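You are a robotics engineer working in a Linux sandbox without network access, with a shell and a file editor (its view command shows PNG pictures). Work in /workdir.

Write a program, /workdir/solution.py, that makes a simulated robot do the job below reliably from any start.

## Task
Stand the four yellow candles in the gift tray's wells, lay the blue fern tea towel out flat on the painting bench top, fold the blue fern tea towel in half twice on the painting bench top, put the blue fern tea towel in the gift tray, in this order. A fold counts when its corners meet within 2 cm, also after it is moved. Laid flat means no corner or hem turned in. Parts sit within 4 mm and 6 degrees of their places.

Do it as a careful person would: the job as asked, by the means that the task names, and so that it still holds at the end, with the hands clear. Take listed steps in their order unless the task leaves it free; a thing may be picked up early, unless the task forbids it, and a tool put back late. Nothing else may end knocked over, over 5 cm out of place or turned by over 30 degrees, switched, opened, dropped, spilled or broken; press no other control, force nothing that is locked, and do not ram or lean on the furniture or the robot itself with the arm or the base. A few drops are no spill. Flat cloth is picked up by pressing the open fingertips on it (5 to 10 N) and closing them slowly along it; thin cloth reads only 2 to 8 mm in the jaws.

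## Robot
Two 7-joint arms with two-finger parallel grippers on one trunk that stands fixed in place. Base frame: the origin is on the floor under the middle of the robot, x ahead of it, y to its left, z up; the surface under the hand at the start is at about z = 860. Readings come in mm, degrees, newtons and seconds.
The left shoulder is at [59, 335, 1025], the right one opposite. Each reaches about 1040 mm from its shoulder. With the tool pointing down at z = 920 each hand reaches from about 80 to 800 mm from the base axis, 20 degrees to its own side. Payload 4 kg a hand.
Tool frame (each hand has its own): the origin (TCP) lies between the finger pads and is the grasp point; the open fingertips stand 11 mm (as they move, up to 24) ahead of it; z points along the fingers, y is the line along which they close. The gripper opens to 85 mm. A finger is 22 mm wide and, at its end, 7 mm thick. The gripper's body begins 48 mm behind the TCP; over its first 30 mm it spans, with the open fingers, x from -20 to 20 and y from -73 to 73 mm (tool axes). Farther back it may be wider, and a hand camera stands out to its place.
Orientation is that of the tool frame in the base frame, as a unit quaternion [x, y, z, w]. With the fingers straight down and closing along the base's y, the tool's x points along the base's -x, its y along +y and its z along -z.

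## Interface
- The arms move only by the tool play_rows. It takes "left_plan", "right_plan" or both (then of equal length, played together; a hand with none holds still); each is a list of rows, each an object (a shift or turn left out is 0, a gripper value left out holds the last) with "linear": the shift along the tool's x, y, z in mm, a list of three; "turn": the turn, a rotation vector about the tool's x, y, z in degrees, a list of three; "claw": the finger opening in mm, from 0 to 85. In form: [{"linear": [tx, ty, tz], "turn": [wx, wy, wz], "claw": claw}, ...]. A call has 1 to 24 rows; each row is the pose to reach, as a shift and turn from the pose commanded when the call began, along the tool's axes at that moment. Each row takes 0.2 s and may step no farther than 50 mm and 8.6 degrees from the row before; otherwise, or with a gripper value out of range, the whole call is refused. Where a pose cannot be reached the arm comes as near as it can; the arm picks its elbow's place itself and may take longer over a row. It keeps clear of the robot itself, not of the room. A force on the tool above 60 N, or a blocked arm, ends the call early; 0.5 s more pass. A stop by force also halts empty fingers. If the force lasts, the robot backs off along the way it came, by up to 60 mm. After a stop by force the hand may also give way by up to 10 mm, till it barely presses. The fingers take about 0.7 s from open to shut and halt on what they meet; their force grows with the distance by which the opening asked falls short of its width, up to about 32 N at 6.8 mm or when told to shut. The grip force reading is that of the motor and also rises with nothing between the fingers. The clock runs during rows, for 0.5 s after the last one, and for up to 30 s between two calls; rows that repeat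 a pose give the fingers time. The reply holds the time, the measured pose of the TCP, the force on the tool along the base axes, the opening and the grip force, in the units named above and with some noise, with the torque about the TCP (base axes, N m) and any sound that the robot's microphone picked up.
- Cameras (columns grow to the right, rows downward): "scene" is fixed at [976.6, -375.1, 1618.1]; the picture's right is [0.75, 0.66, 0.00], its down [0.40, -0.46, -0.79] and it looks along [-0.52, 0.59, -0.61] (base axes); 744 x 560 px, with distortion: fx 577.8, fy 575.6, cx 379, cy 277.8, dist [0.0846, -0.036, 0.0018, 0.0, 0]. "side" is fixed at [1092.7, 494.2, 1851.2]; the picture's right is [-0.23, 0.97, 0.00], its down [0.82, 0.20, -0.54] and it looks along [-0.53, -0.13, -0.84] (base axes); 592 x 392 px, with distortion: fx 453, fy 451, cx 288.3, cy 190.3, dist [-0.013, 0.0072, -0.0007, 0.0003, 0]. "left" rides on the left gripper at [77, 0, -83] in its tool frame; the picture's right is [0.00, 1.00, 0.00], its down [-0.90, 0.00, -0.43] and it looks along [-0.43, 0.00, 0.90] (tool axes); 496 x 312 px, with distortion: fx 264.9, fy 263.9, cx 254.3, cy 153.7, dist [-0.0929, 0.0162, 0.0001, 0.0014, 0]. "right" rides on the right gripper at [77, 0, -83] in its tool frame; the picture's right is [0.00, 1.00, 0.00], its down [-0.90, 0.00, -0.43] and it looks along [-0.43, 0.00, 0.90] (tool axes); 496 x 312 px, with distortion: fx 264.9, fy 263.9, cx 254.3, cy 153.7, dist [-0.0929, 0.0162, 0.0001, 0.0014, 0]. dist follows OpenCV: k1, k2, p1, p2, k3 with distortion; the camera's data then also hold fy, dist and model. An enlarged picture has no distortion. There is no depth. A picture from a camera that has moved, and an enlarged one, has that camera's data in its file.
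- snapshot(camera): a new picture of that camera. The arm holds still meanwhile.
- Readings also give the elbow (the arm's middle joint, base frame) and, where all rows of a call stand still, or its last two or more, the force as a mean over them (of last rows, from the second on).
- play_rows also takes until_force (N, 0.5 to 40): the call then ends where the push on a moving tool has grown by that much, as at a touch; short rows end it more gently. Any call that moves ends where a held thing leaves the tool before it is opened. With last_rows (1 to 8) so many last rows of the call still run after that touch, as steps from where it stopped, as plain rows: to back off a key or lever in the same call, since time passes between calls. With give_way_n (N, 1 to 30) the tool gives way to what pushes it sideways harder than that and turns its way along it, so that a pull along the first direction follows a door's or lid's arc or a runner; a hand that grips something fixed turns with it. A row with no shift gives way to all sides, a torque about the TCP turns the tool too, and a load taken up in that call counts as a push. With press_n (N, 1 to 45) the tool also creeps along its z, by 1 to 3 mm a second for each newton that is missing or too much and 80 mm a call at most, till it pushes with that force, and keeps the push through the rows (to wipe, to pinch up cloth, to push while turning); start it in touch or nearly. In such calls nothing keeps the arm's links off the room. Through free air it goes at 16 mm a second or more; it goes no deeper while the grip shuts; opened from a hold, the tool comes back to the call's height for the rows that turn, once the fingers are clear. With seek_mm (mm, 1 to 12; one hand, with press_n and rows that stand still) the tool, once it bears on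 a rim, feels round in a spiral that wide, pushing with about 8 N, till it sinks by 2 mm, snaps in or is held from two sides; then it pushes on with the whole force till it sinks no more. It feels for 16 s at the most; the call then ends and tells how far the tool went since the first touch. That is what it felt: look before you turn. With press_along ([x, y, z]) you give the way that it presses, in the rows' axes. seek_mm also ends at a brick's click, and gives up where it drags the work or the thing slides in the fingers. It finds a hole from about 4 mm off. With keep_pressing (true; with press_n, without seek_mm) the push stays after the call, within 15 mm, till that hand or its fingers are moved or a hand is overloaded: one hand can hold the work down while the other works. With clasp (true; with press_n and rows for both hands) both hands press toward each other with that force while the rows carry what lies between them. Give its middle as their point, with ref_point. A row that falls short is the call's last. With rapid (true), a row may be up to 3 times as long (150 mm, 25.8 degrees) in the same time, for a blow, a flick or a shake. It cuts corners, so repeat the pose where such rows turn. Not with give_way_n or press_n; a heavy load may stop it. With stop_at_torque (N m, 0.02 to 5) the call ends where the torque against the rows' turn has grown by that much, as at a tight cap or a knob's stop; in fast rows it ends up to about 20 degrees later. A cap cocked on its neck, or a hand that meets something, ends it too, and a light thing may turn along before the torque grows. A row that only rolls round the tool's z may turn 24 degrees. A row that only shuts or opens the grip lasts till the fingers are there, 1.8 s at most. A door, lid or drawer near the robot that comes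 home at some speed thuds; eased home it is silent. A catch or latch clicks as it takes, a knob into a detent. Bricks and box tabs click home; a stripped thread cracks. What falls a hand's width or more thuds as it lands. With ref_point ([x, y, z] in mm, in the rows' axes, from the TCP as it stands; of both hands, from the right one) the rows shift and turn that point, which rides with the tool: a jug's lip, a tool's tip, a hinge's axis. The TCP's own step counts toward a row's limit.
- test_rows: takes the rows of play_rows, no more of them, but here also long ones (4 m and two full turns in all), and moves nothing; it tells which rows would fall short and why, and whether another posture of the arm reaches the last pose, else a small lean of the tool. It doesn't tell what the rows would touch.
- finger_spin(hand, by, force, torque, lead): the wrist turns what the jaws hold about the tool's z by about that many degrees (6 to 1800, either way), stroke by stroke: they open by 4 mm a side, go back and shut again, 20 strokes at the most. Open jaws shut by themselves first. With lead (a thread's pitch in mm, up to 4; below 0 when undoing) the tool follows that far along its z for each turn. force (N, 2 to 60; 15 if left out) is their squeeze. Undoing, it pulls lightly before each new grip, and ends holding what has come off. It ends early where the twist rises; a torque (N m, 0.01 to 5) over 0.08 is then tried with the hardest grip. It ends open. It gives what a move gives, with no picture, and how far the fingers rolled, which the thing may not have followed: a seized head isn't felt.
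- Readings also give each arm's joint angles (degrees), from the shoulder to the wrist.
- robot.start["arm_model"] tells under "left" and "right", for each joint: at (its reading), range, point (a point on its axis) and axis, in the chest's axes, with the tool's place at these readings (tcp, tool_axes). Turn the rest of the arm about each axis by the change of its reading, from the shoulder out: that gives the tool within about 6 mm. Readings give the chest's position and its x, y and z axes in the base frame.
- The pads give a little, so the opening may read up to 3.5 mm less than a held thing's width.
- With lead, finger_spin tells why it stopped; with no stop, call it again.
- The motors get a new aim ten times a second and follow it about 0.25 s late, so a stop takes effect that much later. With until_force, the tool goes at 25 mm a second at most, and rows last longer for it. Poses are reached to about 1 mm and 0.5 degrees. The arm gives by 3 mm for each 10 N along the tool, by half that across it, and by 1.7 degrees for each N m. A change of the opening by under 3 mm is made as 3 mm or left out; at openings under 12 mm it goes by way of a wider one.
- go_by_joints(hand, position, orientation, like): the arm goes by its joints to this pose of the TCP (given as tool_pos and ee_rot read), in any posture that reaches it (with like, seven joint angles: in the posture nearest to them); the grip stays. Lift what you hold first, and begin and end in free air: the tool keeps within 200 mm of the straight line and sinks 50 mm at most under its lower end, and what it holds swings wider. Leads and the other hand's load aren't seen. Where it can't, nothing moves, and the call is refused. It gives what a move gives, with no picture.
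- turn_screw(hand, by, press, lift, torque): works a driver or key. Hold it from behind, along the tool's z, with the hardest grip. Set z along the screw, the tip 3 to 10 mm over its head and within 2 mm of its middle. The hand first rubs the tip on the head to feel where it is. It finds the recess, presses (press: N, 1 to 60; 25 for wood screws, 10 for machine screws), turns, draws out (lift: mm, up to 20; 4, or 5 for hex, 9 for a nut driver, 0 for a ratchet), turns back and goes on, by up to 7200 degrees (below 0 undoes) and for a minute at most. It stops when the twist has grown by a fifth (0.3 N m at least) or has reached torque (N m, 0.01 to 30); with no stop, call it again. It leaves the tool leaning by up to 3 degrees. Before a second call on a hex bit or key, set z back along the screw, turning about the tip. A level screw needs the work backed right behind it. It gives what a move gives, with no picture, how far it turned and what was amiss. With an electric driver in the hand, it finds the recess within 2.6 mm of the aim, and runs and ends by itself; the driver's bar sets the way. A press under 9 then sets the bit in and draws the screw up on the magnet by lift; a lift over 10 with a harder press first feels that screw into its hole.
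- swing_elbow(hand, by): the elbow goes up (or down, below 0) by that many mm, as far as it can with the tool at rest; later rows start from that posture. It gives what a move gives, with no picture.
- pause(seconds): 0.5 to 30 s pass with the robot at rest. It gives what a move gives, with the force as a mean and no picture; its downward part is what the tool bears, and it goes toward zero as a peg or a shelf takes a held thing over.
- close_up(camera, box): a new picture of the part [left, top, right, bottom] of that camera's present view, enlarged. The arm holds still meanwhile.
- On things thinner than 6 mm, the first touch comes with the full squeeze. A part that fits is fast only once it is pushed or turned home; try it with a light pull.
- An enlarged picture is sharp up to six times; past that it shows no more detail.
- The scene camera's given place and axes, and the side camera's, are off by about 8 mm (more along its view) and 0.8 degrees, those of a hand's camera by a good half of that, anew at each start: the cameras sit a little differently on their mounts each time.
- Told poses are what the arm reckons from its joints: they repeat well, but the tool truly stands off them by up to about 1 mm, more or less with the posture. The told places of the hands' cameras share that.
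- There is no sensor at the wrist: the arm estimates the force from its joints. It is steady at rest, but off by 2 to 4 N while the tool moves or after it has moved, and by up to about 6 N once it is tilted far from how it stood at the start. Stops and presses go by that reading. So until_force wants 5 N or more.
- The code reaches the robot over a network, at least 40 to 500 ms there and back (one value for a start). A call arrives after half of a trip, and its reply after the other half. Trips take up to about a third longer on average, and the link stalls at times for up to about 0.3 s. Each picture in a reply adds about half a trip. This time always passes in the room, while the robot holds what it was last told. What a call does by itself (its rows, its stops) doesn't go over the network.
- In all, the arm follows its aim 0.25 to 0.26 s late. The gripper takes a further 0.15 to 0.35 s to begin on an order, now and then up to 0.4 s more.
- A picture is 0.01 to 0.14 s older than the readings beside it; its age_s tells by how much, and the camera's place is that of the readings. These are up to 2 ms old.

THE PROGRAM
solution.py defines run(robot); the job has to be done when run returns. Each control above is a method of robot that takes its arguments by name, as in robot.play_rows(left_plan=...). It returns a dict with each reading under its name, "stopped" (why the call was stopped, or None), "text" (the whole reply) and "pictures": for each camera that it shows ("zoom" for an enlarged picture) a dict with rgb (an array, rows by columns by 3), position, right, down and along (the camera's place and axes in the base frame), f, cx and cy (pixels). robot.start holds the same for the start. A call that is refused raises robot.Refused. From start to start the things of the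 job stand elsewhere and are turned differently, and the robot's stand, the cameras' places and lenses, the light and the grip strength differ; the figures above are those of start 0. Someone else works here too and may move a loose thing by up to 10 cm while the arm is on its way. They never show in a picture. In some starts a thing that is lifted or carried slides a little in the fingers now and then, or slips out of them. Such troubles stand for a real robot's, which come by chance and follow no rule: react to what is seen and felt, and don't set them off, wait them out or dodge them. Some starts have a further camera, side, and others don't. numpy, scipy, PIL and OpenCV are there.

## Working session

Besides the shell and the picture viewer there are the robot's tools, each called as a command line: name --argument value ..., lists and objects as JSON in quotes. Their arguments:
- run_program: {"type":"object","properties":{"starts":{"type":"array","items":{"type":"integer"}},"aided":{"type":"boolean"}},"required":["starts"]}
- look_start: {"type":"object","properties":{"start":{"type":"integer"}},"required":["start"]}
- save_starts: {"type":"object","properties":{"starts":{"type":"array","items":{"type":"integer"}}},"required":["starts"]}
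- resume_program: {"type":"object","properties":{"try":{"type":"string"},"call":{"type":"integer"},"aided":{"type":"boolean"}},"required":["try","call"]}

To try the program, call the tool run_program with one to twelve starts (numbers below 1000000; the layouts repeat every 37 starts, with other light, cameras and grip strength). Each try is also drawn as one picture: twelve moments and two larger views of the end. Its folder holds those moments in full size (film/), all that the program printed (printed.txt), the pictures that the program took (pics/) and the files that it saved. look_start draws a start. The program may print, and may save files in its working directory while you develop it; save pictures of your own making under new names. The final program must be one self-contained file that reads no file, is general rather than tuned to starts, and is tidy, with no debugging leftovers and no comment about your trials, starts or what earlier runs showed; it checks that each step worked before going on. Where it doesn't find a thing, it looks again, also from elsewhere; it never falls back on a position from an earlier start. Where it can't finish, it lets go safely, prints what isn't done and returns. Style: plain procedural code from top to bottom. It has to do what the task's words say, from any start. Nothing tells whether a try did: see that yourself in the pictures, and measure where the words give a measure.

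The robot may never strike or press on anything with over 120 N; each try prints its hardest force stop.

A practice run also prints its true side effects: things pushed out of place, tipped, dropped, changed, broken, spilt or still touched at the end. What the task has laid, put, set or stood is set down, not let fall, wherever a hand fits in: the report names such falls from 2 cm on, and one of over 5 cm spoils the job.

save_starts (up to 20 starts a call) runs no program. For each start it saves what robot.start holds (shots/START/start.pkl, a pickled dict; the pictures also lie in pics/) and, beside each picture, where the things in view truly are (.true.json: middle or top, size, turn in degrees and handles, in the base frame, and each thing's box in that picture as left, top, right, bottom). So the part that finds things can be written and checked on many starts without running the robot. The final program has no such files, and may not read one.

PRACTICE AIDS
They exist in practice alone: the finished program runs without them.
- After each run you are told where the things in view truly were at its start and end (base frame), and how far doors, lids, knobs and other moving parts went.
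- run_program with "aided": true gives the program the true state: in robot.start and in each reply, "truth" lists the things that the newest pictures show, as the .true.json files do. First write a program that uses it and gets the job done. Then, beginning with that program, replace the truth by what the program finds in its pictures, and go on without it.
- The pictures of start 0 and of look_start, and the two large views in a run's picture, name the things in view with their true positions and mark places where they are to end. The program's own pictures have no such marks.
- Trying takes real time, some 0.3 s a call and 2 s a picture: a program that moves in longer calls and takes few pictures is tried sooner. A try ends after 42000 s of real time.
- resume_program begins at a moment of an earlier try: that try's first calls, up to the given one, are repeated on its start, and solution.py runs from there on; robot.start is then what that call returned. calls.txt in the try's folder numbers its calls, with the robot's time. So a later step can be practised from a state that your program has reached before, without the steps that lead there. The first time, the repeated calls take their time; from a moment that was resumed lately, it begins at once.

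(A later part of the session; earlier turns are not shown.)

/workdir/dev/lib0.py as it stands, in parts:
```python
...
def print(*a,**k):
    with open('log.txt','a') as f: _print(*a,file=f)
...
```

run_program --starts '[370,371,372]'

```text
start 370: the program ran to its end; ended at 505 s after 259 calls; force stops 0; side effects: none; picture: runs/092_start370/film.png
truly, at the start (base frame, mm): beeswax votive middle [327.0, 510.0, 878.0], turned 180.0 degrees; beeswax votive middle [416.0, 607.0, 898.0], turned -109.0 degrees; beeswax votive middle [465.0, 499.0, 877.0], turned -6.0 degrees; beeswax votive middle [542.0, 595.0, 898.0], turned -90.0 degrees; blue fern tea towel middle [425.0, 0.0, 880.0], its own corners [[314.0, -100.0, 863.0], [456.0, -58.0, 861.0], [541.0, 36.0, 868.0], [397.0, 70.0, 861.0]], 30% lying open; painting bench top top [740.0, 650.0, 860.0], turned -90.0 degrees; gift tray top [445.0, 797.0, 872.0], turned -90.0 degrees; gift parts board middle [445.0, 730.0, 864.0], turned -90.0 degrees; gift tray middle [445.0, 770.0, 881.0], turned -90.0 degrees; wooden palette middle [680.0, -30.0, 862.0], turned -86.0 degrees; glass muller middle [730.0, 150.0, 910.0], turned 90.0 degrees
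truly, at the end (base frame, mm): beeswax votive middle [359.0, 678.0, 902.0], turned -64.0 degrees; beeswax votive middle [473.0, 679.0, 902.0], turned -117.0 degrees; beeswax votive middle [416.0, 678.0, 902.0], turned 29.0 degrees; beeswax votive middle [532.0, 679.0, 902.0], turned -90.0 degrees; blue fern tea towel middle [445.0, 797.0, 876.0], its own corners [[356.0, 736.0, 874.0], [357.0, 735.0, 876.0], [356.0, 734.0, 878.0], [360.0, 735.0, 880.0]], 27% lying open; painting bench top top [740.0, 650.0, 860.0], turned -90.0 degrees; gift tray top [445.0, 798.0, 872.0], turned -90.0 degrees; gift tray middle [445.0, 771.0, 881.0], turned -90.0 degrees; gift parts board middle [445.0, 730.0, 864.0], turned -90.0 degrees
truly, parts that move: painting bench top right drawer slides from 0 (shut) to 601 (open) mm: 0 at the start, 0 to 0 on the way, 0 at the end; painting bench top left drawer slides from 0 (shut) to 601 (open) mm: 0 at the start, 0 to 0 on the way, 0 at the end; painting bench bottom right drawer slides from 0 (shut) to 601 (open) mm: 0 at the start, 0 to 0 on the way, 0 at the end; painting bench bottom left drawer slides from 0 (shut) to 601 (open) mm: 0 at the start, 0 to 0 on the way, 0 at the end; painting bench top far right drawer slides from 0 (shut) to 601 (open) mm: 0 at the start, 0 to 0 on the way, 0 at the end; painting bench bottom far right drawer slides from 0 (shut) to 601 (open) mm: 0 at the start, 0 to 0 on the way, 0 at the end
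Beginning a candle again: the candle has been moved
Beginning a candle again: stopped in row 8 (left hand): the held thing left the tool; the commanded pose is now the measured one
The towel is folded; its corners seem 12 mm apart and 10 mm high.
The towel is in the tray; its corners seem 11 mm apart.

start 371: the program ran to its end; ended at 2642 s after 1090 calls; force stops 0; side effects: none; picture: runs/092_start371/film.png
truly, at the start (base frame, mm): beeswax votive middle [398.0, -155.0, 898.0], turned -90.0 degrees; beeswax votive middle [461.0, -189.0, 898.0], turned 91.0 degrees; beeswax votive middle [527.0, -155.0, 898.0], turned -90.0 degrees; beeswax votive middle [598.0, -247.0, 877.0], turned 6.0 degrees; blue fern tea towel middle [489.0, -724.0, 879.0], its own corners [[371.0, -814.0, 862.0], [522.0, -775.0, 861.0], [619.0, -722.0, 861.0], [423.0, -664.0, 863.0]], 32% lying open; painting bench top top [790.0, -100.0, 860.0], turned -90.0 degrees; gift tray top [495.0, 47.0, 872.0], turned -90.0 degrees; gift tray middle [495.0, 20.0, 881.0], turned -90.0 degrees; gift parts board middle [495.0, -20.0, 864.0], turned -90.0 degrees; wide priming brush middle [761.0, 100.0, 866.0], turned -92.0 degrees; blue handled flat brush middle [761.0, 171.0, 866.0], turned -87.0 degrees
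truly, at the end (base frame, mm): beeswax votive middle [408.0, -73.0, 902.0], turned -90.0 degrees; beeswax votive middle [467.0, -72.0, 902.0], turned 91.0 degrees; beeswax votive middle [523.0, -72.0, 902.0], turned -90.0 degrees; beeswax votive middle [583.0, -73.0, 902.0], turned 123.0 degrees; blue fern tea towel middle [455.0, -456.0, 871.0], its own corners [[497.0, -664.0, 869.0], [412.0, -515.0, 874.0], [408.0, -238.0, 862.0], [469.0, -412.0, 867.0]], 43% lying open; painting bench top top [790.0, -100.0, 860.0], turned -90.0 degrees; gift tray top [495.0, 47.0, 872.0], turned -90.0 degrees; gift parts board middle [495.0, -20.0, 864.0], turned -90.0 degrees; gift tray middle [495.0, 20.0, 881.0], turned -90.0 degrees; blue handled flat brush middle [761.0, 171.0, 866.0], turned -87.0 degrees; red filbert brush middle [770.0, 241.0, 865.0], turned -90.0 degrees; wide priming brush middle [761.0, 100.0, 866.0], turned -92.0 degrees
Spreading the towel again: its hems do not lie together.
Spreading the towel again: its hems do not lie together.
Spreading the towel again: stopped in row 10 (right hand): the held thing left the tool; the commanded pose is now the measured one
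Spreading the towel again: its hems do not lie together.
Spreading the towel again: its hems do not lie together.
Not done: the towel is not folded and in the tray (cut off by the practice deadline).

start 372: the program ran to its end; ended at 1111 s after 493 calls; force stops 0; side effects: none; picture: runs/092_start372/film.png
truly, at the start (base frame, mm): beeswax votive middle [383.0, 139.0, 898.0], turned 178.0 degrees; beeswax votive middle [492.0, 53.0, 877.0], turned -6.0 degrees; beeswax votive middle [557.0, 63.0, 877.0], turned -3.0 degrees; beeswax votive middle [672.0, 127.0, 877.0], turned -94.0 degrees; blue fern tea towel middle [481.0, -418.0, 877.0], its own corners [[375.0, -458.0, 878.0], [505.0, -483.0, 861.0], [632.0, -387.0, 878.0], [429.0, -333.0, 861.0]], 31% lying open; painting bench top top [790.0, 200.0, 860.0], turned -90.0 degrees; gift tray top [495.0, 347.0, 872.0], turned -90.0 degrees; gift tray middle [495.0, 320.0, 881.0], turned -90.0 degrees; gift parts board middle [495.0, 280.0, 864.0], turned -90.0 degrees
truly, at the end (base frame, mm): beeswax votive middle [409.0, 227.0, 902.0], turned 178.0 degrees; beeswax votive middle [582.0, 229.0, 902.0], turned 89.0 degrees; beeswax votive middle [524.0, 229.0, 902.0], turned 123.0 degrees; beeswax votive middle [465.0, 228.0, 902.0], turned -55.0 degrees; blue fern tea towel middle [499.0, 347.0, 876.0], its own corners [[409.0, 283.0, 880.0], [418.0, 284.0, 883.0], [410.0, 288.0, 875.0], [408.0, 287.0, 880.0]], 27% lying open; painting bench top top [790.0, 200.0, 860.0], turned -90.0 degrees; gift tray top [495.0, 348.0, 872.0], turned -90.0 degrees; gift tray middle [495.0, 321.0, 881.0], turned -90.0 degrees; gift parts board middle [495.0, 280.0, 864.0], turned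 -90.0 degrees
Spreading the towel again: its hems do not lie together.
Spreading the towel again: its hems do not lie together.
The towel is folded; its corners seem 13 mm apart and 10 mm high.
The towel is in the tray; its corners seem 11 mm apart.
```

```bash
cd /workdir && cp dev/final092.py solution.py && for d in runs/092_start*; do echo "== $d $(tail -1 $d/calls.txt | cut -c1-40)"; cat $d/printed.txt; done
```

```text
== runs/092_start370 259 505.3 s snapshot
Beginning a candle again: the candle has been moved
Beginning a candle again: stopped in row 8 (left hand): the held thing left the tool; the commanded pose is now the measured one
The towel is folded; its corners seem 12 mm apart and 10 mm high.
The towel is in the tray; its corners seem 11 mm apart.
== runs/092_start371 1090 2641.9 s play_rows
Spreading the towel again: its hems do not lie together.
Spreading the towel again: its hems do not lie together.
Spreading the towel again: stopped in row 10 (right hand): the held thing left the tool; the commanded pose is now the measured one
Spreading the towel again: its hems do not lie together.
Spreading the towel again: its hems do not lie together.
Not done: the towel is not folded and in the tray (cut off by the practice deadline).
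== runs/092_start372 493 1111.3 s snapshot
Spreading the towel again: its hems do not lie together.
Spreading the towel again: its hems do not lie together.
The towel is folded; its corners seem 13 mm apart and 10 mm high.
The towel is in the tray; its corners seem 11 mm apart.
```

```bash
cd /workdir && cmp solution.py dev/final092.py && echo "tidy file in place" && python3 -c "import solution; print('imports', callable(solution.run))" && echo "leftovers: $(grep -cE 'import time|practice|open\(|truth|imwrite|pickle' solution.py)"; diff solution.py runs/092_start370/solution.py; python3 - <<'EOF'
import numpy as np
from itertools import combinations
R={370:([[356,736,874],[357,735,876],[356,734,878],[360,735,880]],(445,797),(445,798)),
372:([[409,283,880],[418,284,883],[410,288,875],[408,287,880]],(499,347),(495,348))}
for n,(q,m,t) in R.items():
    q=np.array(q,float)
    print(n,'corner spread %.1f'%max(np.linalg.norm(a-b) for a,b in combinations(q,2)),'towel off %.1f'%np.linalg.norm(np.subtract(m,t)))
EOF
for n in 341 349 354 359 363 365 369; do echo "== $n"; grep -vE "corners seem|hems do not lie|Folding again" runs/091_start$n/printed.txt | cut -c1-130; done
```

```text
tidy file in place
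imports True
leftovers: 0
1813a1814,1825
> 
> 
> import time
> _began, _keep = time.time(), keep
> 
> 
> def keep(reply):
>     _keep(reply)
>     if (time.time() - _began > 11600.0 or state["reading"]["t"] > 2950.0) and not state.get("late"):
>         state["late"] = True
>         raise GiveUp("cut off by the practice deadline")
>     return reply
370 corner spread 7.3 towel off 1.0
372 corner spread 12.0 towel off 4.1
== 341
== 349
Beginning a candle again: stopped in row 9 (left hand): the held thing left the tool; the commanded pose is now the measured one
Beginning a candle again: stopped in row 8 (left hand): the held thing left the tool; the commanded pose is now the measured one
== 354
Spreading the towel again: the cloth is not in the fingers
Beginning the second fold again: the pleat does not hold both layers
Beginning the second fold again: the pleat does not hold both layers
Beginning the second fold again: the pleat does not hold both layers
Taking up the towel again: stopped in row 12 (right hand): the held thing left the tool; the commanded pose is now the measured on
Spreading the towel again: stopped in row 4 (left hand): the held thing left the tool; the commanded pose is now the measured one
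Beginning the second fold again: the pleat does not hold both layers
== 359
== 363
Spreading the towel again: stopped in row 4 (left hand): the held thing left the tool; the commanded pose is now the measured one
== 365
== 369
```

View /workdir/runs/092_start372/film.png

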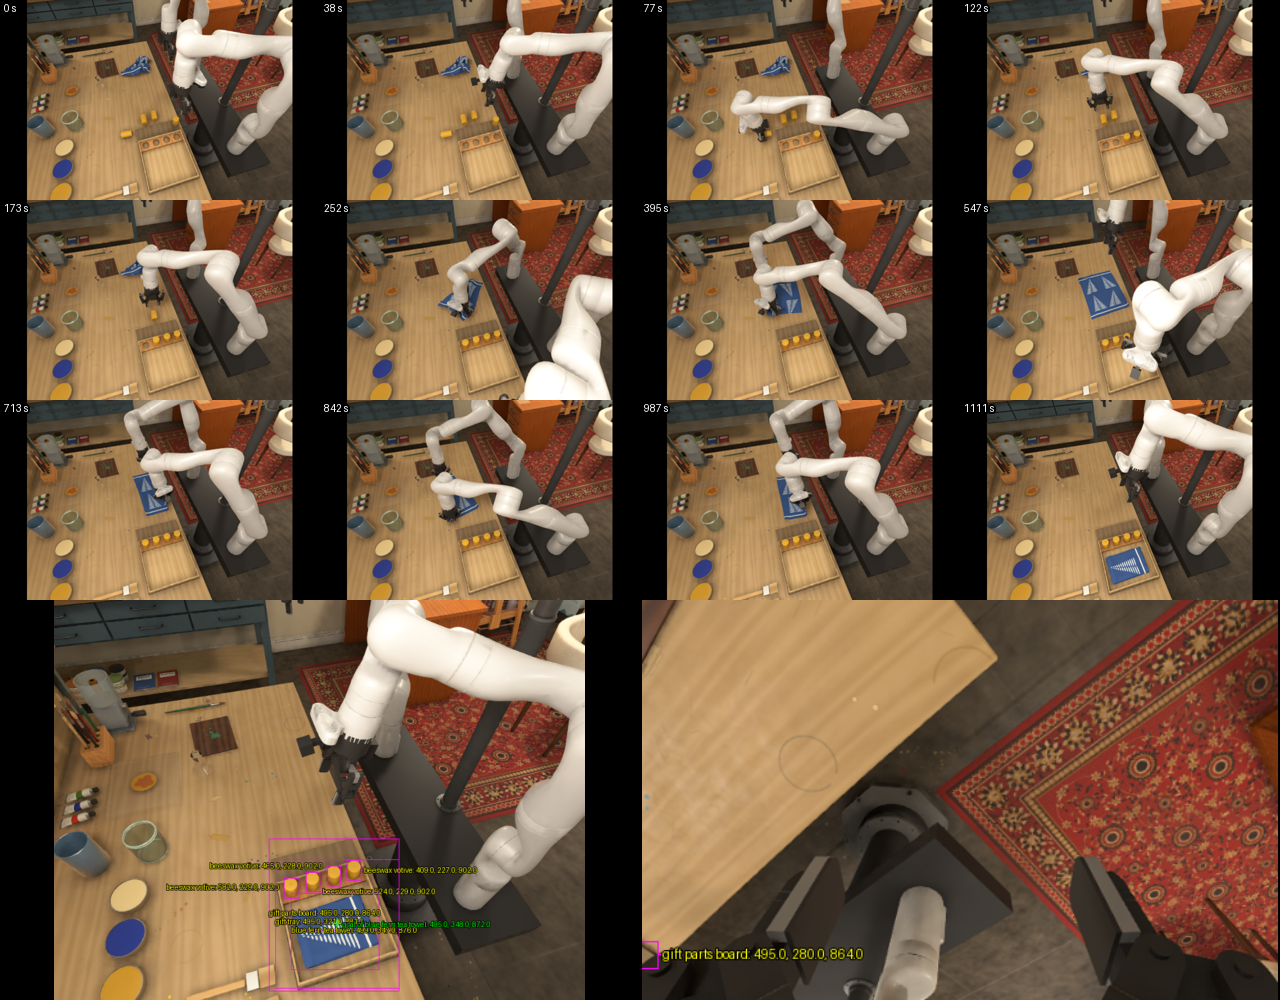

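View /workdir/runs/092_start370/film.png

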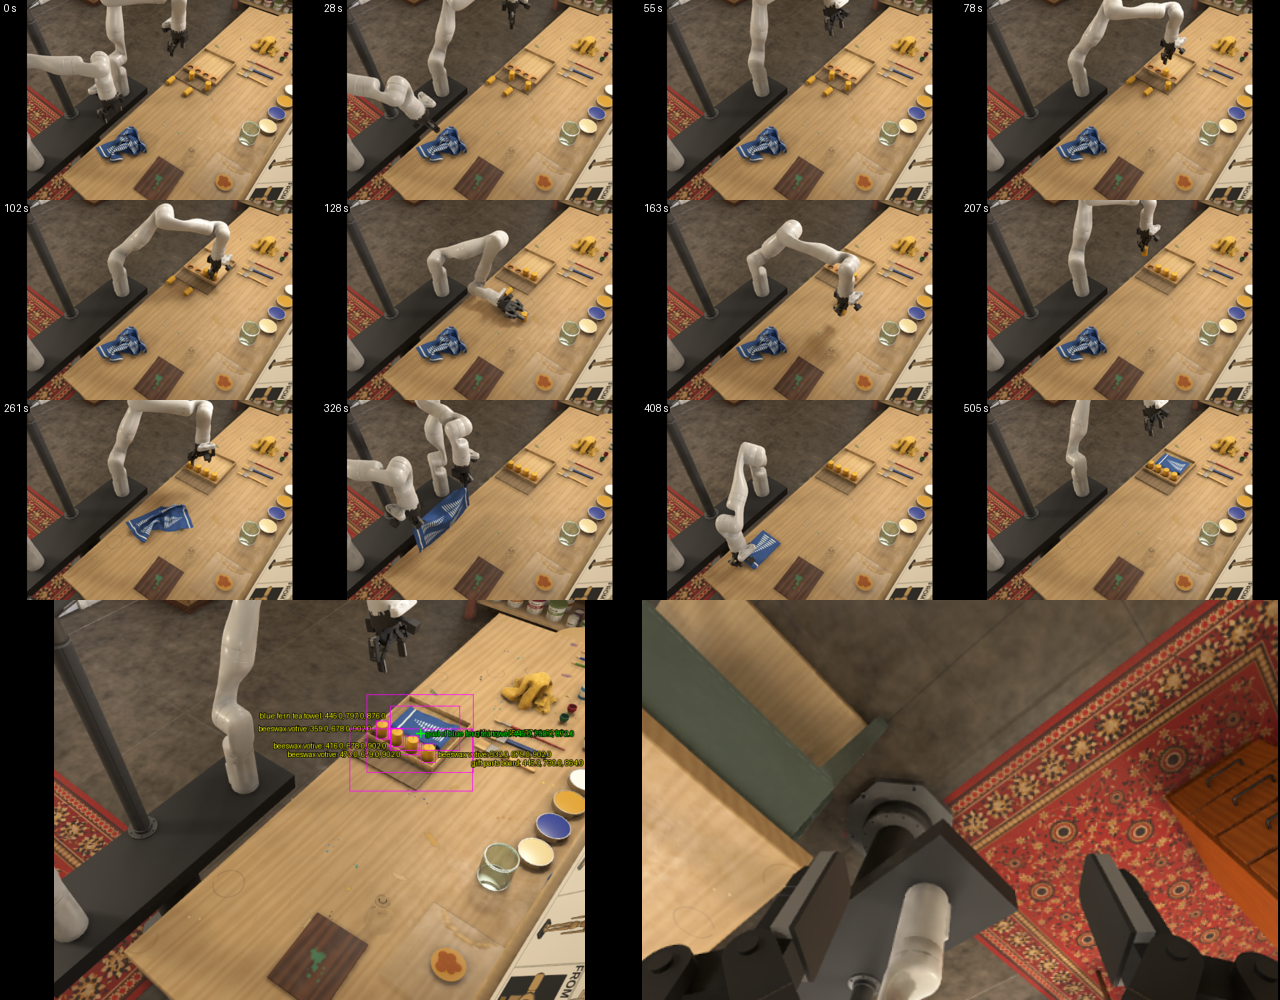

